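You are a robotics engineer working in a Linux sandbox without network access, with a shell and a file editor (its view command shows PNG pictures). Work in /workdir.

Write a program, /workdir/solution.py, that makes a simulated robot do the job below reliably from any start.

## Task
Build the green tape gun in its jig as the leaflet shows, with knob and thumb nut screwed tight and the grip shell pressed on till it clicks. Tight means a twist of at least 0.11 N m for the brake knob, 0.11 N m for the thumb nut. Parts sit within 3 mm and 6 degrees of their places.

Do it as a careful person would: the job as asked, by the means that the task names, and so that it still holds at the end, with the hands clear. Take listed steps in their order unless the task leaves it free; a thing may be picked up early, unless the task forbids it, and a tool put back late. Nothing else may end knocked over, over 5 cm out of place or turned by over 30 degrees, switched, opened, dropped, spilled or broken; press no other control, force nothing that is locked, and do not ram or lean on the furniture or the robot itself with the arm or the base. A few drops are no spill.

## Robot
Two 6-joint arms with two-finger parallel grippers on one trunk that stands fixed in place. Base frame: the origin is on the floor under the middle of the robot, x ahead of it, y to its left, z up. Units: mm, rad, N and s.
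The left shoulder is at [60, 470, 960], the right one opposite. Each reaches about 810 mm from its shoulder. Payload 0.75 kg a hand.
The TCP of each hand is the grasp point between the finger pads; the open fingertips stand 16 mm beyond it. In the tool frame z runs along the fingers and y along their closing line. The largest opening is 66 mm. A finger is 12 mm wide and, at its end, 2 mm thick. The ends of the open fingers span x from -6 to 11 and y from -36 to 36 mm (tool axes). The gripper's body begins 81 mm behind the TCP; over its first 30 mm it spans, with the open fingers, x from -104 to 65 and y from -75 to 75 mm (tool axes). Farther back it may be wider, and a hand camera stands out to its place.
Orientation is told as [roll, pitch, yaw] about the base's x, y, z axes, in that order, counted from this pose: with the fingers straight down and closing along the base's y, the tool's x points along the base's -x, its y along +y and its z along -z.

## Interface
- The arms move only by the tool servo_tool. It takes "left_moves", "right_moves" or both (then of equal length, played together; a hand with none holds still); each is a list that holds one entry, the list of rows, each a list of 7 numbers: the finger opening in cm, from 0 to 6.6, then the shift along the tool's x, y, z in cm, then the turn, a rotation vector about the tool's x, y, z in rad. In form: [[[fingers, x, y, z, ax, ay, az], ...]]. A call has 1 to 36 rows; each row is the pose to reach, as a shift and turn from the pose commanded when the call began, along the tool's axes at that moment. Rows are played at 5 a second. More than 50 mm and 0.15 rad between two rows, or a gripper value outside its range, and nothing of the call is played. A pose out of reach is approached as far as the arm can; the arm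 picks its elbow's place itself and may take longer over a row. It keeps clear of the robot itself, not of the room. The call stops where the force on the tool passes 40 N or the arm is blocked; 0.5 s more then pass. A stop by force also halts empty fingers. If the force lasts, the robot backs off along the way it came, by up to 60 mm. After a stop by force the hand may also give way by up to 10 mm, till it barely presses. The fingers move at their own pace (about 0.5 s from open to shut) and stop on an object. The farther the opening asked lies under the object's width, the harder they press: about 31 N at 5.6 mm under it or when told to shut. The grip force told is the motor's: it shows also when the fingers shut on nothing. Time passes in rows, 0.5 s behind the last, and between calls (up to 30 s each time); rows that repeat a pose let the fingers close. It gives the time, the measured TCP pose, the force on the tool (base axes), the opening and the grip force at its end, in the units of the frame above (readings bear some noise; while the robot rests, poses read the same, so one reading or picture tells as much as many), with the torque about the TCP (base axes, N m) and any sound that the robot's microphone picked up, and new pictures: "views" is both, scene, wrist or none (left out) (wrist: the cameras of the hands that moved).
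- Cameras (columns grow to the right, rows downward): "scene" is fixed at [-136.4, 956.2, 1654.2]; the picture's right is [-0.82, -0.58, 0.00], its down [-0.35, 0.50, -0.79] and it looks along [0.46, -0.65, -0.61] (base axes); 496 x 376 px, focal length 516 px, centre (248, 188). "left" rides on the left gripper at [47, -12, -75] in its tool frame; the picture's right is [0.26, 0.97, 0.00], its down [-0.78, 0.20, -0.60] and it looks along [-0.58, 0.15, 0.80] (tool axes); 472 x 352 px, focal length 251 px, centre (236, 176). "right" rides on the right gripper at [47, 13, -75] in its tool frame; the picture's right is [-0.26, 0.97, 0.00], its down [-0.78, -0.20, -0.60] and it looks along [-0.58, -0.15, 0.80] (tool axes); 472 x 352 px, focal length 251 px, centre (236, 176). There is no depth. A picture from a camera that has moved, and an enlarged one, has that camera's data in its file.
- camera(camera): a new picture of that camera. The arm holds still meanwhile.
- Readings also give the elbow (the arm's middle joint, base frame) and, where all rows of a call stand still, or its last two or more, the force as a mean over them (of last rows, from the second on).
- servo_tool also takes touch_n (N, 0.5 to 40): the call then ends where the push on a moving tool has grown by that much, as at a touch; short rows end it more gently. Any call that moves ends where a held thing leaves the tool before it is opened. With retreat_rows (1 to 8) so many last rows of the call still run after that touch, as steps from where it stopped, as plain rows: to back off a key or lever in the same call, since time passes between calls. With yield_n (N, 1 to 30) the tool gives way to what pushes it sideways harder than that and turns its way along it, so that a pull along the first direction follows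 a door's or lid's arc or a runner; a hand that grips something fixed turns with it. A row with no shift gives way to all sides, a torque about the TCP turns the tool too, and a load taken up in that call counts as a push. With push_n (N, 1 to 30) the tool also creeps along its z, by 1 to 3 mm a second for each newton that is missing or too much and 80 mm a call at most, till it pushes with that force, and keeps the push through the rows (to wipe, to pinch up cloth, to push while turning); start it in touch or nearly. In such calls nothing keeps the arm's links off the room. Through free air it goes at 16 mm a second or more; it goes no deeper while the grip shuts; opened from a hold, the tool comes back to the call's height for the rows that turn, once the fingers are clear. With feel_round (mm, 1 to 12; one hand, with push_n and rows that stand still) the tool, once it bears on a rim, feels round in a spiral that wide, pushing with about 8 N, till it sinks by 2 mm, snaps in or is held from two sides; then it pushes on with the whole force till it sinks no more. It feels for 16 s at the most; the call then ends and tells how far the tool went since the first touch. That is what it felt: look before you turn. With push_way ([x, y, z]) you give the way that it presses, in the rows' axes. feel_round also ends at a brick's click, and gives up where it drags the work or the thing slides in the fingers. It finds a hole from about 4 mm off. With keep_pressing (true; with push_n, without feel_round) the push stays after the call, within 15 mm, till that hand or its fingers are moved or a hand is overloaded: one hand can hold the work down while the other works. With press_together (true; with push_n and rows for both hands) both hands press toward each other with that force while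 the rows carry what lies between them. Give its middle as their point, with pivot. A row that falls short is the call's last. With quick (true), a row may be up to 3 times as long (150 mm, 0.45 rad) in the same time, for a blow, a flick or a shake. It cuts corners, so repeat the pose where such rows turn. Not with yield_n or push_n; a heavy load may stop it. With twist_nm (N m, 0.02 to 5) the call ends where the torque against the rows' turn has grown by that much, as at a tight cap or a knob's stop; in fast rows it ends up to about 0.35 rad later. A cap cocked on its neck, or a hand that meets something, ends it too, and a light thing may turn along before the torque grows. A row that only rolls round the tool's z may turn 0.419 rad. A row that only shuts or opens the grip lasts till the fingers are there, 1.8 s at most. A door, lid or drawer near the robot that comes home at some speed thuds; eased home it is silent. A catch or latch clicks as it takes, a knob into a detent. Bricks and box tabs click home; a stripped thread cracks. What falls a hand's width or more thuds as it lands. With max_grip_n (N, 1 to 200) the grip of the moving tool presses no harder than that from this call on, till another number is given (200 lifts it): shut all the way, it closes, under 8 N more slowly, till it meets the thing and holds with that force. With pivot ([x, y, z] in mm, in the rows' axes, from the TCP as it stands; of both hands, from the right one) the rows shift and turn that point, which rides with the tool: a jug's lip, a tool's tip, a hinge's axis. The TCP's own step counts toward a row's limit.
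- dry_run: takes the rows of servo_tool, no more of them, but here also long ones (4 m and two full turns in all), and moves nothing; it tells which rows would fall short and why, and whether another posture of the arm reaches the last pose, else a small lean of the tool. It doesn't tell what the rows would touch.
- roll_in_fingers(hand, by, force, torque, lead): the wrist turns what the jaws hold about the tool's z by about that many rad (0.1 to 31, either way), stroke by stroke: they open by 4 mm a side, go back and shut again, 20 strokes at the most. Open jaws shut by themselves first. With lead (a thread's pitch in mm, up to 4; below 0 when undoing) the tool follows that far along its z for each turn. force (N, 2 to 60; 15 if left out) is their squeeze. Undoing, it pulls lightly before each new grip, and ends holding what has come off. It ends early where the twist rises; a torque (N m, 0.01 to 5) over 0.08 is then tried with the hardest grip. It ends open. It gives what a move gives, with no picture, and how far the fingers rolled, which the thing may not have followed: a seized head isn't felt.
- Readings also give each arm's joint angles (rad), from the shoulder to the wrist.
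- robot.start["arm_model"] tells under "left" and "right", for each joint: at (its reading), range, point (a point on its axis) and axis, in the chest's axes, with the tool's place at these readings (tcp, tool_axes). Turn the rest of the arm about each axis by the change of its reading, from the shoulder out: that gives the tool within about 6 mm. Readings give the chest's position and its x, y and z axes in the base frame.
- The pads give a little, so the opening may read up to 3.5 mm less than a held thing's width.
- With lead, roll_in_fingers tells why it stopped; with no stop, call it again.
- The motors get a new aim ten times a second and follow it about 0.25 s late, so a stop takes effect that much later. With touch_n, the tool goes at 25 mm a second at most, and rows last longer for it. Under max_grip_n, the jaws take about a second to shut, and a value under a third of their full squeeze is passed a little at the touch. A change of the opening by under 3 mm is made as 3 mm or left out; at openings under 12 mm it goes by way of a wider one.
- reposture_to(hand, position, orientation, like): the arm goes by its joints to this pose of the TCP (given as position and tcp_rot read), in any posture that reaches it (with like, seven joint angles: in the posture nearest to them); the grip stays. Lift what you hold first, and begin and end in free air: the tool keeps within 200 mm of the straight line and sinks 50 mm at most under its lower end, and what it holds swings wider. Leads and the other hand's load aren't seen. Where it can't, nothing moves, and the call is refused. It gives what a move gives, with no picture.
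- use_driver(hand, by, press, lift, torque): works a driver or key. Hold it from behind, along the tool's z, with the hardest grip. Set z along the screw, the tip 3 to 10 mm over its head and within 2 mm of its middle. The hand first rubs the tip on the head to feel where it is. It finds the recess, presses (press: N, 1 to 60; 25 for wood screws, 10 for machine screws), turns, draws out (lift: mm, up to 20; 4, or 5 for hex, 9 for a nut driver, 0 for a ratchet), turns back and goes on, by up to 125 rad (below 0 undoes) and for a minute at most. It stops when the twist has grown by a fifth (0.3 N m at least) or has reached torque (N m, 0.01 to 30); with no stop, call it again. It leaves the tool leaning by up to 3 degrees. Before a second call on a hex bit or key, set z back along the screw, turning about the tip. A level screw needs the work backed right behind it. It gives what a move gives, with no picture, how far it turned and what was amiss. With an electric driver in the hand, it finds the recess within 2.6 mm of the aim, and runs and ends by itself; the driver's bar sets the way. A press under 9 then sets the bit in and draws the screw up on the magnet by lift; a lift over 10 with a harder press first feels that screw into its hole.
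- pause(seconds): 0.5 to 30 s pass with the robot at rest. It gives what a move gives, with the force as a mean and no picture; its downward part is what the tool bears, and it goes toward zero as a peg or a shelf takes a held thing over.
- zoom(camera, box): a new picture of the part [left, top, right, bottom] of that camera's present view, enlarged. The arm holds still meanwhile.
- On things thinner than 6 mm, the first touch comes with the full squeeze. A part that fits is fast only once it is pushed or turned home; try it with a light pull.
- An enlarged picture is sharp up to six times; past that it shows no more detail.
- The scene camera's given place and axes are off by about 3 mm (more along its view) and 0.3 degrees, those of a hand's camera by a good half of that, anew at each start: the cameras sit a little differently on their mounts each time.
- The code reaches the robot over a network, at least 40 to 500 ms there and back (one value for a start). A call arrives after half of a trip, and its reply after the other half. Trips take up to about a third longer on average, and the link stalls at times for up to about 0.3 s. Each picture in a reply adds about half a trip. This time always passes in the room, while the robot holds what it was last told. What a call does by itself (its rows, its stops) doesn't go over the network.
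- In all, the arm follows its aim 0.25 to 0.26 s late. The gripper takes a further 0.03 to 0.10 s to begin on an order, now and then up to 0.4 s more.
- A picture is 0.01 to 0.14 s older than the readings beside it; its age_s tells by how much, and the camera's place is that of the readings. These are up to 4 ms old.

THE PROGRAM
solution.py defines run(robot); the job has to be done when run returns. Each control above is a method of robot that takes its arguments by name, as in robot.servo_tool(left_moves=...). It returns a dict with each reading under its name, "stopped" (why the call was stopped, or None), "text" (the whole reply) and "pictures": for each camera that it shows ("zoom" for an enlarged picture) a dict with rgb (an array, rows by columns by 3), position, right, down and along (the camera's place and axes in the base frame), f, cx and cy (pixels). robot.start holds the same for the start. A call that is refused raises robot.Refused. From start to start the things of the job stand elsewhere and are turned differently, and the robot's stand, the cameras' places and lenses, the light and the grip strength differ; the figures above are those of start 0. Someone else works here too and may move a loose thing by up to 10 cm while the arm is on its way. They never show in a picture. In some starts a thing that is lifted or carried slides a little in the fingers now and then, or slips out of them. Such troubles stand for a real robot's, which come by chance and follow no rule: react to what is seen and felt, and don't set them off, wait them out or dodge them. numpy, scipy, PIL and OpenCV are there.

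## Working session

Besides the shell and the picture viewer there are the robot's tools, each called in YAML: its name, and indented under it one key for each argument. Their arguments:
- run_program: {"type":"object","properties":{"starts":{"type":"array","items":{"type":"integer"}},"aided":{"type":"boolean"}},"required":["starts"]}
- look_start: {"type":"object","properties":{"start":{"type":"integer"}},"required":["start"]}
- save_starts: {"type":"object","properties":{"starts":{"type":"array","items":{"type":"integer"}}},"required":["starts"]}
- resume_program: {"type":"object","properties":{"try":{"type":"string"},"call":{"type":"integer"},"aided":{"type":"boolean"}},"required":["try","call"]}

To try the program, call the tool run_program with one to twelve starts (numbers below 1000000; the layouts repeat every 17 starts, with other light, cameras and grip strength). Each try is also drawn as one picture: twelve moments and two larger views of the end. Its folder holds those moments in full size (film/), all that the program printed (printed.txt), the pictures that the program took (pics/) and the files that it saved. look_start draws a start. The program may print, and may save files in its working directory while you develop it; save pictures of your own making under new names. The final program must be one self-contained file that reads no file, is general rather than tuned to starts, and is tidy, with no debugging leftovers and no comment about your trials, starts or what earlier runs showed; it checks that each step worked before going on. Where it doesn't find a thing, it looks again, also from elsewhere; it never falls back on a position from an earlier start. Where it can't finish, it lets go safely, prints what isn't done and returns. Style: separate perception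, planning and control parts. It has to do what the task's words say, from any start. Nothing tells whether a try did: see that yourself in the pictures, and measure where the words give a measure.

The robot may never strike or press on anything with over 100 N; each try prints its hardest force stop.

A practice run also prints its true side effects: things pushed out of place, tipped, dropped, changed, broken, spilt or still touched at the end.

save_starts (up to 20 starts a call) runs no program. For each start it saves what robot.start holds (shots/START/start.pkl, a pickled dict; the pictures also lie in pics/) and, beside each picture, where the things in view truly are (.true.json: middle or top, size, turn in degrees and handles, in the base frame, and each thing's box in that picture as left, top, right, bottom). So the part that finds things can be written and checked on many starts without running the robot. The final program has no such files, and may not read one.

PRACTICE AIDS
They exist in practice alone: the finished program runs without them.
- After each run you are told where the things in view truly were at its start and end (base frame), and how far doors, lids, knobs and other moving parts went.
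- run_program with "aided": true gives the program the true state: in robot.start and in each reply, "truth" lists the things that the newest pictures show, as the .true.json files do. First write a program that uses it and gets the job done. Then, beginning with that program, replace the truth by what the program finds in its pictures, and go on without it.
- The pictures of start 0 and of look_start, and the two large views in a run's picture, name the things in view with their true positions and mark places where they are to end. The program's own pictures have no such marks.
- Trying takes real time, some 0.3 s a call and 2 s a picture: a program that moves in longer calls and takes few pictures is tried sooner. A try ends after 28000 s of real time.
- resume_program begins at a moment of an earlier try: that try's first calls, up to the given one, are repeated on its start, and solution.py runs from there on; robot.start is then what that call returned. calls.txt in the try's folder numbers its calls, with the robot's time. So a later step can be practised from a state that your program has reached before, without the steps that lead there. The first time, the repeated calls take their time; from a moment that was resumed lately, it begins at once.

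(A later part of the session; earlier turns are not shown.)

```bash
sed -n 1600,2050p /tmp/final.py
```

```text
    + pinches(heights(25.75), 51.5, [3], [0], rot_x(90), BOTH, 1.0),
    "rubber": pinches(heights(45, 35), 30, [3], AROUND, cost=1.0)
    + pinches(heights(25.75), 51.5, [3], [0], rot_x(90), BOTH, 1.0),
    "wiper": pinches([(0, 4.5, z) for z in (25.75, 40, 11.5)], 13.8, [1.5], ABOVE, rot_z(90) @ rot_y(90), BOTH, 1.5),
    "cheek": pinches([(x, 0, 3.5) for x in (0, 24, 42)], 28, [2.5], ABOVE, sides=BOTH, cost=1.0)
    + pinches([(x, -8, 3.5) for x in (0, 24, -24)], 7, [6], ABOVE, rot_x(90), BOTH, 1.0),
    "nut": pinches(heights(6), 12, [-1], [0], rot_x(90), BOTH, 1.0),
    "shell": pinches([(x, 0, 8) for x in (0, 28, -28)], 33, [4, 1], AROUND, sides=BOTH, cost=1.0)
    + pinches([(x, 0, 7.1) for x in (0, 28, -28)], 14.2, [0], AROUND, rot_x(90), BOTH, 1.0),
}
# Height of each part's underside where it meets its post, and how far above its seat it is let go.
ENTRY = dict(washer=78, hub=78, roll=78, knob=78, guide=61.5, rubber=74.4, wiper=61.5, cheek=74.4, nut=74.4, shell=33.4)
RELEASE = dict(washer=7, roll=18, knob=4, nut=6)
# The shell's pegs are short enough to take it at a slant (degrees), which saves reach.
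SLANTS = dict(shell=(0, 7, -7))
THREADED = ("knob", "nut")
HOVER, RUN_UP, ROOM_FOR_TWO_HANDS = 5.0, 11.0, 20.0


def poses_of(grasps):
    return np.array([grasp.pose for grasp in grasps])


def cost_of(option):
    return option.cost


def right_way_up(part, pose):
    """Of the poses in which the part looks the same, the most upright one."""
    return max((pose @ twin for twin in part.twins), key=lambda turn: round(turn[2, 2], 3))


def nearest_equivalent(part, pose, present):
    """Of the poses equivalent to the first, the one turned least from the present one."""
    turns = [pose @ twin for twin in part.twins]
    if part.round:
        turns = [rigid(rotation_between(present[:3, 2], turn[:3, 2]) @ present[:3, :3], turn[:3, 3]) for turn in turns]
    return min(turns, key=lambda turn: gap(turn, present)[1])


def centred(part, pose):
    return pose @ rigid(None, part.mesh.centre)


def is_near(part, pose, other, mm, degrees):
    return np.less(gap(centred(part, nearest_equivalent(part, pose, other)), centred(part, other)), (mm, degrees)).all()


def mouth_of(part, pose):
    """The middle of the face that points down."""
    return apply(pose, UP * (0 if pose[2, 2] > 0 else part.height))


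def tip_of(part):
    """Where the part meets its post."""
    return np.r_[part.seat[:2, 3], ENTRY[part.name]]


def top_of(part):
    """A place on the seated part's top that is clear of its post."""
    return apply(part.seat, [0, 44.5 if part.name == "roll" else 0, part.height])


def sight_marks(part, pose):
    """Places on a part that a camera should be able to see."""
    return apply(pose, [part.mesh.centre, UP * 0, UP * part.height])


def is_on_post(part, seat, pose):
    seat = nearest_equivalent(part, seat, pose)
    mouth = mouth_of(part, pose)
    offset = mouth - mouth_of(part, seat)
    return np.linalg.norm(offset[:2]) < 3.5 and offset[2] > -4 and mouth[2] < ENTRY[part.name] - 1.9 and gap(seat, pose)[1] < 10


def screwed(pose, axis, degrees, step):
    """The hand's poses as it turns clockwise about the axis, bearing down a little and following the thread."""
    angles = eased(degrees / step) * degrees
    poses = axis @ spin(2, -np.radians(angles)) @ inverse(axis) @ pose
    return shifted(poses, -np.outer(angles / 360 + np.minimum(angles / 20, 1.0), UP))


def detour(part, grasp):
    """The cost of a new grip: less if the hand can stand the part upright, or else leaves room for the other hand."""
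    if min((twin @ grasp.pose)[2, 2] for twin in part.twins) < -0.45:
        return 18
    return 40 - np.linalg.norm(apply(grasp.pose, FINGERTIP) - part.mesh.centre) / 10


def hover_height(part):
    """How far above its seat a part is lined up."""
    return ENTRY[part.name] + HOVER - part.seat[2, 3]


def approach(poses):
    """The direction from which a hand comes down on a grasp."""
    return unit(UP - poses[..., :3, 2])


@functools.lru_cache(maxsize=None)
def hand_mesh(opening):
    return Mesh(hand_solids(opening))


@functools.lru_cache(maxsize=None)
def hand_cloud(opening):
    """Points on a hand, with the room that each needs: little at the tips, more behind."""
    mesh = hand_mesh(opening)
    points = np.r_[mesh.corners, mesh.points, mesh.surface(2.5)[0]]
    margins = np.clip(1.4 + 0.06 * (FINGERTIP[2] - points[:, 2]), 1.4, 9.0)
    size = 2 ** np.round(np.log2(2 * margins))[:, None]
    kept = np.unique(np.c_[points // size, size], axis=0, return_index=True)[1]
    return points[kept], margins[kept]


def overhang(grasp):
    """How far the fingertips reach under the upright part."""
    return -apply(grasp.pose, FINGERTIP + grid([-5, 5], [-grasp.width / 2, grasp.width / 2], [0]))[:, 2].min()


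def roomy(cloud):
    """The points with the wider margins that a move through the room needs."""
    return cloud[0], np.maximum(cloud[1], 6.0)


def beside_board(points):
    """How far the points lie outside the board's outline."""
    return (np.abs(points[..., :2]) - np.array(BOARD[:2]) / 2).max(-1)


def headroom(points):
    """How far the points are from the floor that the table and the board make."""
    return np.minimum(np.maximum(beside_board(points), points[..., 2]), points[..., 2] - TABLE_TOP)


def any_pinches(part, pose, turns):
    """Pinches of a lying part by a hand turned in these ways: poses, widths and how unsafe they are."""
    centre = apply(pose, part.mesh.centre)
    cloud = np.float32((apply(pose, part.mesh.points[thinned(np.arange(len(part.mesh.points)), 900)]) - centre) @ turns)
    x, y, z = np.moveaxis(cloud, -1, 0)
    places = np.arange(-part.mesh.radius - 10, part.mesh.radius + 10, 5)
    first, second = np.array([[cloud[np.arange(len(turns)), (side * y - 0.2 * z - 1000 * (np.abs(x - place) > 5)).argmax(1)]
                               for place in places] for side in (1, -1)])
    places = np.broadcast_to(places[:, None], first.shape[:2])
    widths, middles = np.where(np.abs(first[..., 0] - places) > 5, 0, (first - second)[..., 1]), (first + second)[..., 1] / 2
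    wedge = (widths - np.min([np.roll(widths, step, 0) for step in (-2, -1, 0, 1, 2)], 0)) / 2
    slant = np.degrees(np.arctan2(np.linalg.norm((first - second)[..., ::2], axis=-1), widths))
    skew = np.degrees(np.arctan(np.gradient(middles, 5, axis=0)))
    risks = wedge + (slant / 15) ** 2 + (skew / 20) ** 2 + np.abs(places) / 25
    kept = (widths > 6) & (widths < 50) & (wedge < 2) & (slant < 40)
    tips = np.stack([places, middles, np.maximum(first, second)[..., 2]], -1)[kept]
    hands = np.tile(rigid(None, centre), (len(tips), 1, 1))
    hands[:, :3, :3] = turns[np.nonzero(kept)[1]]
    depths = np.array([3, 5, 8])
    hands = [shifted(hands, np.einsum("nij,nj->ni", hands[:, :3, :3], tips + UP * depth - FINGERTIP)) for depth in depths]
    return np.concatenate(hands), np.tile(widths[kept], 3), (risks[kept] + 6 / depths[:, None]).ravel()


def askew(part, closings):
    """By how many degrees the closing lines, in the part's axes, miss its nearest pair of faces."""
    shares = np.abs(closings)
    if part.round:
        shares[..., 0] = np.hypot(shares[..., 0], shares[..., 1])
    return np.degrees(np.arccos(np.minimum(shares.max(-1), 1)))


def slid(part, pose, contact, legs):
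    """The poses through which a lying part slides when a fingertip takes it along the legs by the contact."""
    centre, stops = apply(pose, part.mesh.centre), []
    spread = np.linalg.norm((apply(pose, part.mesh.cloud) - centre)[:, :2], axis=1).mean() ** 2
    for step in np.repeat(legs, 6, axis=0) / 6:
        lever = (contact - centre) * [1, 1, 0]
        slide = (spread * step + lever * (lever @ step)) / (spread + lever @ lever)
        turn = rotation(np.cross(lever, slide) / spread)
        pose = rigid(turn, centre + slide - turn @ centre) @ pose
        centre, contact = centre + slide, contact + step
        stops.append(pose)
    return stops


def shoves(part, pose):
    """Pushes against the sides of a lying part, though never uphill."""
    centre, cloud = apply(pose, part.mesh.centre), apply(pose, part.mesh.cloud)
    along = unit(pose[:3, (np.ptp(part.mesh.corners, axis=0) * np.hypot(*pose[:2, :3])).argmax()] * [1, 1, 0])
    face = np.abs(pose[2, :3]).argmax()
    downhill = pose[:3, face] * pose[2, face] * (not part.round)
    for way in (rot_z(turn) @ along for turn in range(0, 360, 90)):
        ahead, aside = (cloud - centre) @ way, (cloud - centre) @ np.cross(UP, way)
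        offsets = np.array([0, -0.75, 0.75][:1 + 2 * (aside.max() > 20)]) * aside.max()
        for offset, length in grid(offsets, (25, 50)) if way @ downhill > -0.15 else ():
            contact = centre + way * ahead[np.abs(aside - offset) < 6].min() + offset * np.cross(UP, way)
            yield Nudge(contact - RUN_UP * way, [way * (RUN_UP + length)], slid(part, pose, contact, [way * length]), False)


def drags(part, pose):
    """Pulls on the top of a level part: along the board if need be, and then towards the robot."""
    end = max(part.mesh.radius - 22, 0)
    for x, along, back in grid(np.unique([-end, 0, end]), range(-200, 201, 50), (35, 70)):
        contact = apply(pose, [x, 0, part.height * (pose[2, 2] > 0)])
        legs = [np.array([0, along, 0])] * bool(along) + [np.array([-back, 0, 0])]
        yield Nudge(contact + 6 * UP, legs, slid(part, pose, contact, legs), True)


def hauls(part, pose):
    """Pulls that press a part which leans on the board's edge flat, and bring it onto the board."""
    end = max(part.mesh.radius - 14, 0)
    spots = grid(np.linspace(-end, end, 15), [0], [part.height * (pose[2, 2] > 0)])
    spot = spots[beside_board(apply(pose, spots)).argmin()]
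    contact = apply(pose, spot)
    turn = rotation_between(pose[:3, 2] * np.sign(pose[2, 2]), UP) @ pose[:3, :3]
    flat = rigid(turn, np.r_[contact[:2], part.height] - turn @ spot)
    for heading, length in grid(range(0, 360, 30), (50, 80)) if beside_board(contact) < 24 else ():
        legs = [rot_z(heading)[:, 0] * length]
        stops = slid(part, flat, contact, legs)
        if legs[0] @ pose[:3, 2] * pose[2, 2] < -0.2 * length and beside_board(apply(stops[-1], part.mesh.centre)) < -10:
            yield Nudge(contact + 6 * UP, legs, stops, True)


def nudges(part, pose):
    """The ways to slide a part as it lies; a low one can be taken along by its top."""
    yield from shoves(part, pose)
    if part.height < 20 and abs(pose[2, 2]) > 0.7:
        yield from drags(part, pose) if abs(pose[2, 2]) > 0.985 else hauls(part, pose)


class Obstacles:
    """Things to keep clear of, besides the floor."""

    def __init__(self, clouds):
        self.tree = cKDTree(np.concatenate(clouds))

    def clearance(self, poses, cloud, floor=True):
        """For each pose, the least share of its margin that a point keeps clear (3 at most)."""
        points, margins = cloud
        places = poses[:, None, :3, 3] + points @ poses[:, :3, :3].transpose(0, 2, 1)
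        shares = np.full(len(poses), 3.0)
        if floor:
            shares = np.minimum(shares, (headroom(places) / margins).min(1))
        free = shares > 0.5
        for near, bound in ((margins < 4, 12.0), (margins >= 4, 27.0)):
            if near.any() and free.any():
                distances = self.tree.query(places[free][:, near], distance_upper_bound=bound)[0]
                shares[free] = np.minimum(shares[free], (distances / margins[near]).min(1))
                free = shares > 0.5
        return shares


def crowding(shares):
    """The cost of having only so much clearance."""
    return np.where(shares > 0.6, 2.0 / np.maximum(shares, 0.6) ** 2 + 60 * np.maximum(0.85 - shares, 0), np.inf)


class Planner:
    """Chooses which hand takes a part, how, and by what way it gets to its seat."""

    TURNS = Rotation.random(1500, 0).as_matrix()
    DOWNWARD = np.array([rigid(tool_rotation(heading, lean, heading - twist))
                         for heading, lean, twist in grid(range(0, 360, 15), range(5, 61, 5), range(0, 360, 15))])

    def __init__(self, calibration):
        self.calibration = calibration
        self.dice, self.whim = np.random.default_rng(0), 0.0
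        self.may_flip = False

    def equivalents(self, part, pose, step=15):
        """The poses in which the part would look and work the same; one that was found upright is kept so."""
        turns = spin(2, np.radians(np.arange(0, 360, step) if part.round else [0]))
        twins = np.array([twin for twin in part.twins if self.may_flip or twin[2, 2] > 0])
        return (pose @ twins[:, None] @ turns).reshape(-1, 4, 4)

    def strain(self, side, poses):
        """The cost of an arm's posture at each pose, infinite where out of reach; the whim varies plans after setbacks."""
        joints = self.calibration.joints(side, poses)
        room = self.calibration.linkages[side].room(joints)
        cost = 0.1 / (np.maximum(room, 0) + 0.06) + 0.15 * joints[..., 3] ** 2 + 0.03 * joints[..., 5] ** 2
        cost += 0.06 / (joints[..., 4] ** 2 + 0.015) + 0.2 / ((joints[..., 2] - Linkage.CRANK) ** 2 + 0.03)
        return np.where(room > 0.02, cost + self.whim * self.dice.random(cost.shape), np.inf)

    def best_options(self, side, grasps, poses, costs, obstacles, spares, beside=None):
        """For each grasp (row of poses), the cheapest pose that is clear along its way out and as the fingers shut."""
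        options = []
        for grasp, row, cost, way in zip(grasps, poses, costs, approach(poses)):
            some = np.argsort(cost)[:min(10, np.isfinite(cost).sum())]
            best = Option(np.inf, side, grasp, None, None)
            shut = beside.clearance(row[some], hand_cloud(int(grasp.width))) if beside and len(some) else 3.0
            for number, spare in enumerate(spares if len(some) else ()):
                opening = int(min(grasp.width + spare, WIDEST))
                shares = np.minimum(obstacles.clearance(row[some], hand_cloud(opening)), shut)
                for i in np.argsort(cost[some] + crowding(shares))[:2]:
                    extra = grasp.cost + cost[some[i]] + 0.8 * number
                    if extra + crowding(shares[i]) < best.cost:
                        out = np.array([shifted(row[some[i]], way[some[i]] * mm) for mm in (8, 18, 32)])
                        total = extra + crowding(min(shares[i], obstacles.clearance(out, hand_cloud(opening)).min()))
                        best = min(best, Option(total, side, grasp, row[some[i]], opening), key=cost_of)
            options.append(best)
        return options

    def effort(self, side, poses, rise):
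        """The cost of coming down to each pose from so much higher up."""
        lean = np.degrees(np.arccos(np.clip(-poses[..., 2, 2], -1, 1)))
        costs = self.strain(side, poses) + 0.5 * self.strain(side, shifted(poses, UP * rise)) + (lean / 65) ** 2
        return np.where((lean > 72) | (np.abs(poses[..., 2, 1]) > 0.62), np.inf, costs)

    def picks(self, side, part, grasps, pose, around, beside):
        """The best way to take the lying part with each of the grasps; the obstacles with the part and without it."""
        poses = self.equivalents(part, pose) @ poses_of(grasps)[:, None]
        return self.best_options(side, grasps, poses, self.effort(side, poses, 40), around, (18, 10, 26), beside)

    def makeshifts(self, part, pose, around, beside):
        """Picks with any pinch that will hold the part."""
        centre, options = apply(pose, part.mesh.centre), []
        for side in SIDES:
            inward = unit((apply(self.calibration.base, self.calibration.linkages[side].shoulder) - centre) * [1, 1, 0])
            turns = self.DOWNWARD[askew(part, self.DOWNWARD[:, :3, 1] @ pose[:3, :3]) < 22]
            turns = turns[np.isfinite(self.effort(side, shifted(turns, centre + inward * part.mesh.radius / 2), 40))]
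            if len(turns) < 3:
                continue
            poses, widths, risks = any_pinches(part, pose, turns[thinned(np.arange(len(turns)), 2500), :3, :3])
            corners = FINGERTIP + grid([-5, 5], [0], [0]) + np.multiply.outer(widths / 2 + 5, [[[0, 1, 0]], [[0, -1, 0]]])
            corners = poses[:, None, :3, 3] + corners.reshape(-1, 4, 3) @ poses[:, :3, :3].transpose(0, 2, 1)
            risks += (askew(part, poses[:, :3, 1] @ pose[:3, :3]) / 8) ** 2
            costs = np.where(headroom(corners).min(1) > 1.2, risks + self.effort(side, poses, 40), np.inf)
            some = np.argsort(costs)[:min(160, np.isfinite(costs).sum())]
            grasps = [Grasp(inverse(pose) @ poses[i], widths[i], 0) for i in some]
            options += self.best_options(side, grasps, poses[some, None], costs[some, None], around, (16, 10), beside)
        return [option for option in options if np.isfinite(option.cost)]

    def promise(self, part, pose, beside):
        """How hard a part would be to take if it lay at the pose: least so when near, and pointing at a shoulder."""
        cloud = apply(pose, part.mesh.cloud)
        around = Obstacles([beside.tree.data, cloud])
        picks = [pick for side in SIDES for pick in self.picks(side, part, GRASPS[part.name], pose, around, beside)]
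        cost = min(map(cost_of, picks))
        if cost > 12:
            cost = min([cost, 50] + [10 + pick.cost for pick in self.makeshifts(part, pose, around, beside)])
        shoulders = apply(self.calibration.base, [linkage.shoulder for linkage in self.calibration.linkages.values()])
        distances = min(np.linalg.norm(cloud - shoulders[:, None], axis=-1), key=np.mean)
        return cost + distances.mean() / 10 - np.ptp(distances) / 10

    def nudge(self, part, pose, around, beside):
        """The slide with the shut fingertips that leaves a part easiest to take, or None."""
        def room(place):
            points = apply(place, cloud)
            return headroom(points[points[:, 2] > points[:, 2].mean()]).min()

        cloud, plans = part.mesh.cloud[::5], []
        for nudge in nudges(part, pose):
            if min(map(room, nudge.stops)) < min(room(pose) - 2, 4):
                continue
            start = min((self.touch(nudge.start + UP * rise, around, np.cumsum(nudge.legs, 0))
                         for rise in ([0] if nudge.presses else [-2, 1, 4])), key=cost_of)
            if np.isfinite(start.cost):
                grazes = sum(beside.tree.query(apply(stop, cloud), distance_upper_bound=3)[0].min() < 2 for stop in nudge.stops)
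                cost = start.cost / 2 + np.linalg.norm(nudge.legs, axis=1).sum() / 50 + 5 * grazes
                plans.append((cost + self.promise(part, nudge.stops[-1], beside), nudge._replace(start=start)))
        return min(plans, key=lambda plan: plan[0], default=(0, None))[1]

    def seatings(self, side, part, grasps, obstacles):
        """The best way to put the part on its seat with each of the grasps."""
        release = RELEASE.get(part.name, 0)
        seats = (self.equivalents(part, part.seat, 10)[:, None] @ spin(0, np.radians(SLANTS.get(part.name, [0])))).reshape(-1, 4, 4)
        poses = shifted(seats, UP * release) @ poses_of(grasps)[:, None]
        costs = 1.5 * self.effort(side, poses, hover_height(part) + 6 - release) + 30 * np.abs(seats[:, 2, 1])
        return self.best_options(side, grasps, poses, costs, obstacles, (9,), obstacles)

    @staticmethod
    def free_places(part, turns, obstacles):
        """Poses in which the part, turned in one of these ways, rests on the board with room around it."""
        points = part.mesh.cloud[::10]
        spots = grid(np.arange(-105, 50, 25), np.arange(-260, 261, 30), [0.5])
        places = np.array([rigid(turn, spot - UP * (part.mesh.corners @ turn[2]).min()) for turn in turns for spot in spots])
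        places = places[[np.abs(apply(place, points)[:, 0]).max() < BOARD[0] / 2 - 5 for place in places]]
        return places[obstacles.clearance(places, (points, np.full(len(points), 9.0)), False) > 2.2]

    def lay_down(self, side, part, grasp, obstacles):
        """The easiest way to get a held part onto the board, as nearly upright as the hand can."""
        anyhow = [rot_x(roll) @ tool_rotation(0, lean) @ grasp.pose[:3, :3].T for roll, lean in grid((-35, 0, 35), (-30, 0, 30))]
        turns = [rot_z(heading) @ turn for heading in range(0, 360, 45) for turn in [np.eye(3)] + anyhow]
        places = self.free_places(part, turns, obstacles)
        poses = places @ grasp.pose
        tips = [poses @ np.r_[FINGERTIP + [0, y, 0], 1] for y in (-grasp.width / 2 - 6, grasp.width / 2 + 6)]
        poses = shifted(poses, np.outer(np.maximum(6 - np.min(tips, 0)[:, 2], 0), UP))[None]
        wrong = np.array([gap(nearest_equivalent(part, part.seat, place), place)[1] for place in places])
        costs = self.effort(side, poses, 40) + 3 * (places[:, 2, 2] < 0.999) + wrong / 30
        return self.best_options(side, [grasp], poses, costs, obstacles, (12,))[0]

    def set_downs(self, side, part, grasps, obstacles, seatings):
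        """For each grasp, the best way to stand the part where a hand can take it straight to its seat."""
        places = self.free_places(part, [rot_z(yaw) for yaw in range(0, 360, 360 if part.round else 30)], obstacles)
        rests = np.array([self.equivalents(part, place, 20) for place in places])
        seatings = sorted(seatings, key=lambda option: option.cost + 50 * (overhang(option.grasp) > -0.9))[:12]
        onward = [option.cost + self.effort(option.side, rests @ option.grasp.pose, 40).min(1) for option in seatings]
        own = self.effort(side, rests[:, None] @ poses_of(grasps[::1 + len(grasps) // 12])[:, None], 40).min((1, 2))
        numbers = np.argsort(np.min(onward, 0) + own)[:16]
        costs = [min(option.cost + self.picks(option.side, part, [option.grasp], places[number], obstacles, None)[0].cost
                     for option in seatings) for number in numbers]
        drops = np.clip([overhang(grasp) + 2.5 for grasp in grasps], 0, 5)
        poses = shifted(rests[numbers].reshape(-1, 4, 4) @ poses_of(grasps)[:, None], np.outer(drops, UP)[:, None])
        costs = self.effort(side, poses, 40) + np.repeat(costs, rests.shape[1])
        return self.best_options(side, grasps, poses, costs, obstacles, (12,))

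    def handovers(self, part, giver, grasp, takings):
        """Meetings of the hands in which the other one gets one of the takings' grasps, best first."""
        taker = opposite(giver)
        holder = Obstacles([apply(grasp.pose, hand_mesh(int(grasp.width + 4)).cloud)])
        itself = Obstacles([part.mesh.cloud])
        pairs = []
        for option in sorted((o for o in takings if np.isfinite(o.cost)), key=cost_of)[:24]:
            opening = int(min(option.grasp.width + 14, WIDEST))
            poses = self.equivalents(part, np.eye(4), 30) @ option.grasp.pose
            shares = np.min([holder.clearance(poses @ rigid(None, -UP * back), hand_cloud(width), False)
                             for back, width in ((12, opening), (0, opening), (0, int(option.grasp.width)))], 0)
            if itself.clearance(poses[:1], hand_cloud(opening), False)[0] > 0.8:
                pairs += [(option.cost + 2 * crowding(share) + 0.6 * (1 + pose[:3, 2] @ grasp.pose[:3, 2]) ** 2, option, pose, opening)
                          for share, pose in zip(shares, poses) if share > 1.0]
        meetings = []
        for cost, option, pose, opening in sorted(pairs, key=lambda pair: pair[0])[:8]:
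            strain, place = self.meeting_place(giver, taker, inverse(grasp.pose) @ pose)
            if np.isfinite(strain):
                meetings.append(Meeting(cost + strain, place, option._replace(pose=pose, opening=opening)))
        return sorted(meetings, key=cost_of)

    def meeting_place(self, giver, taker, relative):
        """The giver's pose over the board's near half at which both arms are most at ease."""
        middle = apply(self.calibration.base, [470, 0, 0])
        poses = np.tile(np.eye(4), (3, len(self.TURNS), 1, 1))
        poses[..., :3, :3] = self.TURNS
        poses[..., :3, 3] = np.array([[middle[0], middle[1] + y, 190] for y in (-70, 0, 70)])[:, None]
        poses = poses.reshape(-1, 4, 4)
        costs = 0.0
        for side, own in ((giver, poses), (taker, poses @ relative)):
            outward = own[:, 1, 2] * (1 if side == "left" else -1)
            costs = costs + 0.5 * (self.strain(side, own) + self.strain(side, own @ rigid(None, -UP * 50)))
            costs = costs + np.where((own[:, 2, 2] > 0.1) | (outward > -0.2), np.inf, 0.5 * own[:, 2, 2])
        return costs.min(), poses[costs.argmin()]

    def route(self, part, pose, around, beside, shunned):
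        """The pick from which the part gets to its seat most easily; None if no hand can take it."""
        usual, every = GRASPS[part.name], GRASPS[part.name] + SPARE_GRASPS[part.name]
        routes = [(np.inf, None)]
        for grasps, enough in ((usual, 18), (every, 48)):
            seatings = {side: self.seatings(side, part, grasps, beside) for side in SIDES}
            picks = [(pick.cost + shunned(pick), pick, seating) for side in SIDES for pick, seating
                     in zip(self.picks(side, part, grasps, pose, around, beside), seatings[side]) if np.isfinite(pick.cost)]
            routes += [(cost + min(seating.cost, detour(part, pick.grasp)), pick) for cost, pick, seating in picks]
            picks.sort(key=lambda entry: entry[0])
            for cost, pick, _ in picks[:6] + picks[6:66:5]:
                takings = seatings[opposite(pick.side)]
                if cost + min(takings, key=cost_of).cost + 4 < min(route[0] for route in routes):
                    routes += [(cost + meeting.cost + 3, pick) for meeting in self.handovers(part, pick.side, pick.grasp, takings)]
            if min(route[0] for route in routes) < enough:
```

```bash
sed -n 2050,2500p /tmp/final.py
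```

```text
            if min(route[0] for route in routes) < enough:
                break
        else:
            routes += [(pick.cost + shunned(pick) + 40, pick) for pick in self.makeshifts(part, pose, around, beside)]
        return min(routes, key=lambda route: route[0])[1]

    def next_move(self, side, part, grasp, obstacles):
        """What to do with a held part: ("seat", "hand over" or "set down", how); None if nothing helps."""
        if askew(part, grasp.pose[:3, 1]) > 18:
            return None
        seating = self.seatings(side, part, [grasp], obstacles)[0]
        if np.isfinite(seating.cost):
            return "seat", seating
        other, every = opposite(side), GRASPS[part.name] + SPARE_GRASPS[part.name]
        seatings = {hand: self.seatings(hand, part, every, obstacles) for hand in SIDES}
        meetings = self.handovers(part, side, grasp, seatings[other])
        if meetings and meetings[0].cost < 15 and part.mesh.radius > ROOM_FOR_TWO_HANDS:
            return "hand over", meetings[0]
        onward = seatings[side] + seatings[other]
        setting = self.set_downs(side, part, [grasp], obstacles, onward)[0]
        if np.isfinite(setting.cost):
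            return "set down", setting
        meetings = meetings or self.handovers(part, side, grasp, self.set_downs(other, part, every, obstacles, onward))
        return ("hand over", meetings[0]) if meetings else None

    def viewpoints(self, side, targets, eyes, obstacles):
        """Poses whose camera sees the targets freely, from low down and across the views from the eyes; best first."""
        focus = targets.mean(0)
        heading, slope, roll, distance = grid(np.arange(0, 360, 15), (18, 30, 42, 54), np.arange(0, 360, 30), (215, 265)).T
        cameras = spin(2, np.radians(heading)) @ spin(1, np.radians(90 + slope)) @ spin(2, np.radians(roll))
        sights = cameras[:, :3, 2].copy()
        cameras[:, :3, 3] = focus - distance[:, None] * sights
        poses = cameras @ rigid(rot_x(-14)) @ inverse(self.calibration.mounts[side].pose)
        costs = self.strain(side, poses) + 4 * ((sights @ unit(focus - eyes).T) ** 2).sum(1) + (slope / 45) ** 2 + distance / 200
        some = np.argsort(costs)[:min(120, np.isfinite(costs).sum())]
        if not len(some):
            return []
        towards = unit(cameras[some, None, :3, 3] - targets)
        lines = targets[:, None] + towards[:, :, None] * np.arange(14, 170, 4)[:, None]
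        hidden = (obstacles.tree.query(lines, distance_upper_bound=5)[0].min(-1) < 4).mean(1)
        costs = costs[some] + 8 * hidden
        some = some[np.argsort(costs)[:40]]
        forearms = self.calibration.forearm(side, self.calibration.joints(side, poses[some]))
        clear = obstacles.tree.query(forearms)[0].min(1) > 1.7 * FOREARM_RADIUS
        clear &= obstacles.clearance(poses[some], roomy(hand_cloud(int(WIDEST)))) > 2.9
        return poses[some[clear]]

    def way(self, side, first, last, cloud, obstacles):
        """How much room is to spare, and the joints to pass through: the ends, raised as little as keeps the arm clear."""
        ways = []
        for rise in (0.0, 0.06, 0.12, 0.2, 0.3, 0.42):
            ends = np.array([first, last])
            tops = self.calibration.tool(side, ends)[:, 2, 3]
            ends[:, 1] -= np.maximum(rise - (tops - tops.min()) / 650, 0)
            stops = [first, *ends, last]
            between = np.concatenate([np.linspace(a, b, 2 + int(np.abs(b - a).max() / 0.05)) for a, b in zip(stops, stops[1:])])
            poses = self.calibration.tool(side, between)
            forearms = obstacles.tree.query(self.calibration.forearm(side, between), distance_upper_bound=90)[0].min(1)
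            shares = np.minimum(obstacles.clearance(poses, cloud), (forearms - FOREARM_RADIUS) / 10)
            apart = np.minimum(*(np.linalg.norm(poses[:, :3, 3] - poses[end, :3, 3], axis=1) for end in (0, -1)))
            needed = np.minimum(0.8 * min(shares[0], shares[-1], 1.5) + apart / 40, 2.5)
            ways.append(((shares - needed).min(), stops))
            if ways[-1][0] >= 0:
                break
        return max(ways, key=lambda way: way[0])

    def strokes(self, side, part, obstacles, bend):
        """Clockwise turns about a threaded part with the elbow bent so much: the hand's poses, 5 degrees apart."""
        cloud = hand_cloud(int(GRASPS[part.name][0].width + 12))
        for grasp in pinches(heights(8), 0, [4], range(-60, 61, 5)):
            poses = part.seat @ spin(2, np.radians(np.arange(270, -271, -5))) @ grasp.pose
            joints = self.calibration.joints(side, poses)
            good = np.isfinite(self.strain(side, poses) + self.strain(side, shifted(poses, UP * 20)))
            good &= (joints[:, 2] > Linkage.CRANK + bend) & (np.abs(joints[:, 4]) > 0.22) & (np.abs(joints[:, 3]) < 1.5)
            good[1:] &= np.abs(np.diff(joints, axis=0)).max(1) < 0.3
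            poses = poses[longest_run(good)]
            poses = poses[longest_run(obstacles.clearance(poses, cloud) > 1.1)] if len(poses) else poses
            spare = max(len(poses) - 29, 0)
            if len(poses):
                yield poses[spare // 2:len(poses) - (spare + 1) // 2]

    def stroke(self, part, obstacles):
        """The hand and the poses that turn a threaded part best, with a well bent elbow if that can be."""
        for bend, least in ((0.6, 14), (0.45, 11), (0.25, 4)):
            strokes = [(side, poses) for side in SIDES for poses in self.strokes(side, part, obstacles, bend) if len(poses) >= least]
            if strokes:
                return max(strokes, key=lambda stroke: len(stroke[1]) * (0.6 - 0.4 * stroke[1][0, 2, 2]))
        return None, None

    def touch(self, place, obstacles, onward):
        """The best way to bring the shut fingertips to a place, and from there to the offsets."""
        options = []
        for side in SIDES:
            grasps = pinches([place], 0, [0], range(-55, 56, 5))
            poses = rigid(None, place) @ spin(2, np.radians(np.arange(0, 360, 10))) @ rigid(None, -place) @ poses_of(grasps)[:, None]
            costs = np.mean([self.strain(side, shifted(poses, offset)) for offset in onward], 0)
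            costs += self.effort(side, poses, 20) - 4 * poses[..., 2, 2]
            options += self.best_options(side, grasps, poses, costs, obstacles, (0,))
        return min(options, key=cost_of)


def longest_run(flags):
    """The slice of the longest stretch of true flags."""
    changes = np.flatnonzero(np.diff(np.r_[0, flags, 0])).reshape(-1, 2)
    return slice(*max(changes, key=lambda run: run[1] - run[0], default=(0, 0)))


# ======================================================================
# Control: soft arms, moved so that their readings arrive where they should
# ======================================================================


FULL_GRIP = 200
ASTRAY, CROSSED = "it could not keep to its way", "the other arm is in its way"


def eased(steps):
    """Shares of a move for about so many full steps, starting and ending gently."""
    speeds = np.r_[0.4, np.ones(max(int(np.ceil(steps - 1.0)), 1)), 0.45, 0.15]
    return np.cumsum(speeds) / speeds.sum()


class Arm:
    """One arm and its gripper.  Poses are true ones, in the work frame."""

    SAG = np.array([0, 32, 32, 0, 0, 0]) / 1000
    FRICTION = np.array([1.7, 15, 8.5, 3, 3.5, 4]) / 1000
    STIFFNESS = np.array([75, 280, 250, 70, 70, 70])

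    def __init__(self, robot, side, calibration):
        self.robot, self.side, self.calibration = robot, side, calibration
        self.linkage = calibration.linkages[side]
        self.clicked = False
        self.note(robot.start)
        self.aim = self.goal = self.joints
        self.sense, self.trim = np.zeros((2, 6))
        self.unsure = True
        self.error = np.eye(4)
        self.opening = WIDEST
        self.part = self.held = self.span = None

    def note(self, reply):
        turn = Rotation.from_euler("xyz", reply[self.side + "_tcp_rot"]).as_matrix() @ TOOL_DOWN
        rough = np.array(reply[self.side + "_joint angles"])[Linkage.MOVING]
        joints = self.linkage.solve(rigid(turn, reply[self.side + "_position"]), rough)
        self.joints = joints if np.abs(joints - rough).max() < 0.03 else rough
        self.width = reply[self.side + "_grip_width"]
        self.force = np.array(reply[self.side + "_contact_force"])
        self.torque = np.array(reply[self.side + "_wrist_torque"])
        self.reply = reply
        self.clicked |= bool(re.search(r"heard:.*(snap|click)", reply.get("text", "")))

    def pose_at(self, joints):
        return self.calibration.tool(self.side, joints) @ self.error

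    @property
    def pose(self):
        return self.pose_at(self.joints)

    def seen_from(self, camera):
        """Take note of where the hand's camera was found to be."""
        self.error = inverse(self.calibration.tool(self.side, self.joints)) @ camera @ inverse(self.calibration.mounts[self.side].pose)

    def readings_for(self, poses, near=None):
        return self.calibration.joints(self.side, poses @ inverse(self.error), near)

    def jump(self, joints):
        """Go by the robot's own joint move, which also tells exactly what the arm aims at."""
        aim = joints - self.SAG * self.linkage.loads(joints)
        pose = self.linkage.forward(aim)
        self.unsure = False
        self.note(self.robot.reposture_to(
            hand=self.side, position=pose[:3, 3].tolist(), like=np.insert(aim, 2, 0).tolist(),
            orientation=Rotation.from_matrix(pose[:3, :3] @ TOOL_DOWN).as_euler("xyz").tolist()))
        self.aim, self.goal = aim, self.joints
        self.sense, self.trim = np.zeros((2, 6))

    def subdivided(self, aims, quick):
        """The aims after the first, with more put in wherever a step is longer than a row may be."""
        rows = []
        for first, last in zip(aims, aims[1:]):
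            mm, degrees = gap(*self.linkage.forward(np.array([first, last])))
            length = max(mm / 42, degrees / 7.5, np.abs(last - first).max() / 0.2) / (2.5 if quick else 1)
            rows.extend([last] if length < 1 else self.subdivided(np.linspace(first, last, 2 + int(length)), quick))
        return np.array(rows)

    def play(self, aims, **options):
        """Send the aims as rows; returns why the robot stopped early, if it did."""
        aims = self.subdivided([self.aim, *aims], "quick" in options)
        while len(aims):
            moves = inverse(self.linkage.forward(self.aim)) @ self.linkage.forward(aims[:36])
            turns = Rotation.from_matrix(moves[:, :3, :3]).as_rotvec()
            count = np.r_[np.linalg.norm(turns, axis=1) > 2.6, True].argmax()
            rows = np.c_[np.full(len(moves), self.opening), moves[:, :3, 3]] / 10
            self.note(self.robot.servo_tool(**{self.side + "_moves": [np.c_[rows, turns][:count].tolist()]}, **options))
            self.aim, aims = aims[count - 1], aims[count:]
            astray = "out of reach" in self.reply["text"] or np.abs(self.joints - self.aim).max() > 0.6
            if self.reply["stopped"] or astray:
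                self.aim = self.goal = self.joints
                self.unsure = True
                return self.reply["stopped"] or (CROSSED if "other arm" in self.reply["text"] else ASTRAY)
        return None

    def follow(self, path, fade=False, fingers_first=False, **options):
        """Lead the readings along the path, allowing for gravity and friction."""
        if self.unsure:
            with contextlib.suppress(self.robot.Refused):
                self.jump(self.joints)
        aims = [self.aim] if fingers_first else []
        for joints, share in zip(path, np.linspace(1, 0, len(path) + 1)[1:]):
            self.sense = np.clip(self.sense + (joints - self.goal) / 0.003, -1, 1)
            self.goal = joints
            aims.append(joints - self.SAG * self.linkage.loads(joints) + self.FRICTION * self.sense
                        + self.trim * (share if fade else 1))
        self.trim = self.trim * (not fade)
        return self.play(aims, **options)

    def sweep(self, stops, speed=30.0):
        """Move by the joints through the stops, at most speed mm to a row."""
        fine = np.concatenate([np.linspace(a, b, 12) for a, b in zip(stops, stops[1:])])
        poses = self.linkage.forward(fine)
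        steps = [max(mm, 6 * degrees, 300 * np.abs(turn).max()) / speed + 1e-6
                 for (mm, degrees), turn in zip(map(gap, poses, poses[1:]), np.diff(fine, axis=0))]
        along = np.r_[0, np.cumsum(steps)]
        return self.follow(np.array([np.interp(eased(along[-1]) * along[-1], along, angles) for angles in fine.T]).T, True)

    def pass_through(self, poses, **options):
        """Move through the poses, as far as they are within reach."""
        path = [self.goal]
        for pose in poses:
            joints = self.readings_for(pose, path[-1])
            if self.linkage.room(joints) < -0.05:
                break
            path.append(joints)
        return self.follow(path[1:], **options) if len(path) > 1 else "out of reach"

    def glide(self, pose, speed=10.0, **options):
        """Move along the straight line to the pose."""
        first = self.pose_at(self.goal)
        mm, degrees = gap(first, pose)
        return self.pass_through([blend(first, pose, share) for share in eased(max(mm, 4 * degrees) / speed)], **options)

    def shift(self, offset, speed=8.0):
        return self.glide(shifted(self.pose_at(self.goal), offset), speed)

    def miss(self, pose):
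        return pose[:3, 3] - self.pose[:3, 3]

    def settle(self, pose, way, tolerance):
        """Come to the pose from the given way, and again with a corrected aim until it is met."""
        stopped = self.glide(pose)
        for _ in range(3):
            miss = self.miss(pose)
            if stopped or np.linalg.norm(miss - 0.7 * (miss @ way) * way) < tolerance:
                break
            joints = self.goal
            self.trim = self.trim + np.clip(0.5 * (joints - self.joints), -0.01, 0.01)
            out = np.nan_to_num(self.readings_for(shifted(pose, 14 * way), joints) - joints)
            back = np.where(out < 0, -1, 1) * np.clip(np.abs(out), [0.007, 0.016, 0.016, 0.014, 0.014, 0.014], 0.05)
            stopped = self.follow([joints + back * share for share in (0.6, 1, 1, 0.65, 0.3, 0.08, 0)])
        return stopped

    def close_in(self, pose, way, distance):
        """Go straight in to the pose from so far out; a hand that arrives beside it backs out and aims again."""
        aim = pose
        for attempt in range(3):
            if attempt:
                self.glide(shifted(aim, distance * way))
            stopped = self.settle(shifted(aim, distance * way), way, 1.6) or self.glide(aim, 6)
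            miss = self.miss(pose)
            if stopped or np.linalg.norm(miss) < 2.0:
                break
            aim = shifted(aim, 0.7 * np.clip(miss, -4, 4))
        return stopped

    def relax(self):
        """Aim at where the arm is, so that it neither presses nor creeps."""
        self.goal, self.sense = self.joints, np.zeros(6)
        self.follow([self.goal])

    def touch_down(self, distance):
        """Sink gently by the distance, or onto what is there."""
        self.shift(-UP * distance, 4)
        self.relax()

    def give(self, force):
        """How far the joints give under a force that pushes the fingertips up."""
        tips = self.linkage.forward(self.joints + np.r_[np.zeros((1, 6)), 1e-3 * np.eye(6)]) @ np.r_[FINGERTIP, 1]
        return force * (tips[1:, 2] - tips[0, 2]) / self.STIFFNESS

    def lean(self):
        """The level direction in which a part skids when the hand is merely lowered onto something."""
        moved = self.pose_at(self.joints + self.give(1.0)) - self.pose
        return unit((moved @ np.r_[FINGERTIP, 1])[:3] * [1, 1, 0])

    def bear(self, force):
        """Press straight down on what is under the hand with about so many newtons."""
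        return self.follow(np.linspace(self.goal, self.joints - self.give(force), 5)[[1, 2, 3, 4, 4]])

    def rub(self, place, distance, degrees):
        """Slide so far the way that a part skids, twisting both ways about the upright through the place."""
        shares = np.linspace(0, 1, 15 if degrees else 7)[1:]
        turns = spin(2, np.radians(degrees) * np.sin(2 * np.pi * shares))
        poses = rigid(None, place) @ turns @ rigid(None, -place) @ self.pose_at(self.goal)
        self.pass_through(shifted(poses, np.outer(distance * shares, self.lean())))

    def open_to(self, opening):
        self.opening = float(np.clip(opening, 0, WIDEST))
        for _ in range(3):
            self.play([self.aim], max_grip_n=FULL_GRIP)
            if self.width > self.opening - 4:
                break

    def squeeze(self, force):
        """Shut the fingers until they press with the force."""
        self.opening = 0.0
        for _ in range(4):
            self.play([self.aim], max_grip_n=force)
            if self.reply[self.side + "_finger_force"] > 0.7 * min(force, 22):
                break


# ======================================================================
# The job: every step is checked, and a failed one is taken up afresh
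# ======================================================================

# Base-frame views for the left arm (x, y, z, heading, lean); the right arm mirrors them.
PARK = (330, 430, 1020, 0, 0)
SURVEY = np.array([(330, 430, 990, -70, 5), (500, 430, 1010, -70, 5), (410, 320, 1050, -10, -20),
                   (480, 220, 980, 50, 0), (340, 130, 1000, -30, -10), (440, 170, 1010, -55, 0)])
SURVEY_SHIFTS = [(0, 0, 0, 0, 0), (-45, -35, -20, 25, 0), (20, 50, -15, -20, 12)]
SEARCH_ORDER = ("roll", "hub", "shell", "cheek", "wiper", "rubber", "knob", "washer", "nut", "guide")
SQUEEZE = dict(washer=8, hub=25, roll=30, knob=20, guide=20, rubber=20, wiper=22, cheek=28, nut=20, shell=28)
STEPS_PER_PART = 30
SNUG, TIGHT = 0.1, 0.18


class Setback(Exception):
    """A step did not work out."""


def expect(condition, complaint):
    if not condition:
        raise Setback(complaint)


def expect_done(stopped):
    expect(not stopped, f"the arm was stopped ({stopped})")


class Job:
    def __init__(self, robot):
        self.robot = robot
        self.calibration = Calibration(robot.start)
        self.scene = Scene()
        self.eyes = Eyes(robot, self.calibration, self.scene)
        self.planner = Planner(self.calibration)
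        self.arms = {side: Arm(robot, side, self.calibration) for side in SIDES}
        self.searches = 0
        self.failed_picks, self.duds = [], []
        self.misfit = self.at_post = False

    # ---- getting about

    def other(self, arm):
        return self.arms[opposite(arm.side)]

    @staticmethod
    def posture(arm, view):
        x, y, z, heading, lean = view
        sign = 1 if arm.side == "left" else -1
        return arm.linkage.solve(rigid(tool_rotation(sign * heading, lean), [x, sign * y, z]))

    def obstacles(self, without=None):
        return Obstacles(self.scene.clouds(without))

    @staticmethod
    def hand_body(arm):
        return Placed(arm.pose, None, hand_mesh(int(round(arm.width))), "hand")

    def arm_cloud(self, arm):
        """Points on an arm's hand and forearm, and on what it holds."""
        ball = FOREARM_RADIUS * unit(grid(*[np.linspace(-1, 1, 4)] * 3))
        clouds = [apply(arm.pose, self.hand_body(arm).mesh.cloud), *(self.calibration.forearm(arm.side, arm.joints)[:, None] + ball)]
        return np.concatenate(clouds + ([apply(arm.pose @ arm.held, arm.part.mesh.cloud)] if arm.part else []))

    def way_to(self, arm, joints):
        """The clearest way past the things and the other arm: (room to spare, joints to pass through)."""
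        points, margins = roomy(hand_cloud(int(max(arm.width, arm.opening))))
        if arm.part:
            load = apply(arm.held, arm.part.mesh.cloud[::12])
            points, margins = np.r_[points, load], np.r_[margins, np.full(len(load), 6.0)]
        obstacles = Obstacles(self.scene.clouds() + [self.arm_cloud(self.other(arm))])
        return self.planner.way(arm.side, arm.goal, joints, (points, margins), obstacles)

    def travel(self, arm, joints):
        expect(arm.linkage.room(joints) > -0.05, "the place is out of reach")
        stopped = arm.sweep(self.way_to(arm, joints)[1], 22 if arm.part else 32)
        if stopped == ASTRAY:
            arm.jump(joints - [0, 0.2, 0, 0, 0, 0])
            stopped = arm.sweep([arm.goal, joints], 22)
        expect_done(stopped)

    def come_over(self, arm, pose, offset):
        """Travel to the offset from the pose, or to as much of it as is within reach."""
        self.park(self.other(arm))
        choices = arm.readings_for(np.array([shifted(pose, share * offset) for share in (1, 0.8, 0.6, 0.4)]))
        self.travel(arm, choices[np.argmax(arm.linkage.room(choices) > 0)])

    def park(self, arm):
        joints = self.posture(arm, PARK)
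        if np.abs(joints - arm.goal).max() > 0.1:
            self.travel(arm, joints)

    # ---- finding things

    def tour(self, shift, move):
        """Pictures of the table from both hands: (side, picture, joints, opening)."""
        views = []
        for arm in self.arms.values():
            for view in SURVEY + shift:
                move(arm, self.posture(arm, view))
                views.append((arm.side, self.eyes.picture(arm.side), arm.joints, arm.width))
            move(arm, self.posture(arm, PARK))
        return views

    def get_bearings(self):
        """Look the table over: where the board, the cameras, the hands and the parts truly are."""
        for arm in self.arms.values():
            arm.jump(self.posture(arm, PARK))
        for shift in SURVEY_SHIFTS:
            views = self.tour(shift, lambda arm, joints: arm.sweep([arm.goal, joints], 36))
            shots = self.eyes.orient(views)
            if shots:
                self.scene.note_surroundings(shots, self.calibration.base)
                for name in SEARCH_ORDER:
                    self.note_part(PARTS[name], shots)
                self.scene.note_clutter(shots)
                return
        raise Setback("the board with the jig was not found")

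    def note_part(self, part, shots):
        body = find_part(part, shots, self.scene.others(part.name), self.duds)
        if body is not None:
            self.scene.put(part, body.pose)

    def search(self, part):
        """Look for a lost part: on its post if it was lost there, and over the table from other places each time."""
        for arm in self.arms.values():
            arm.opening = WIDEST
            self.park(arm)
```

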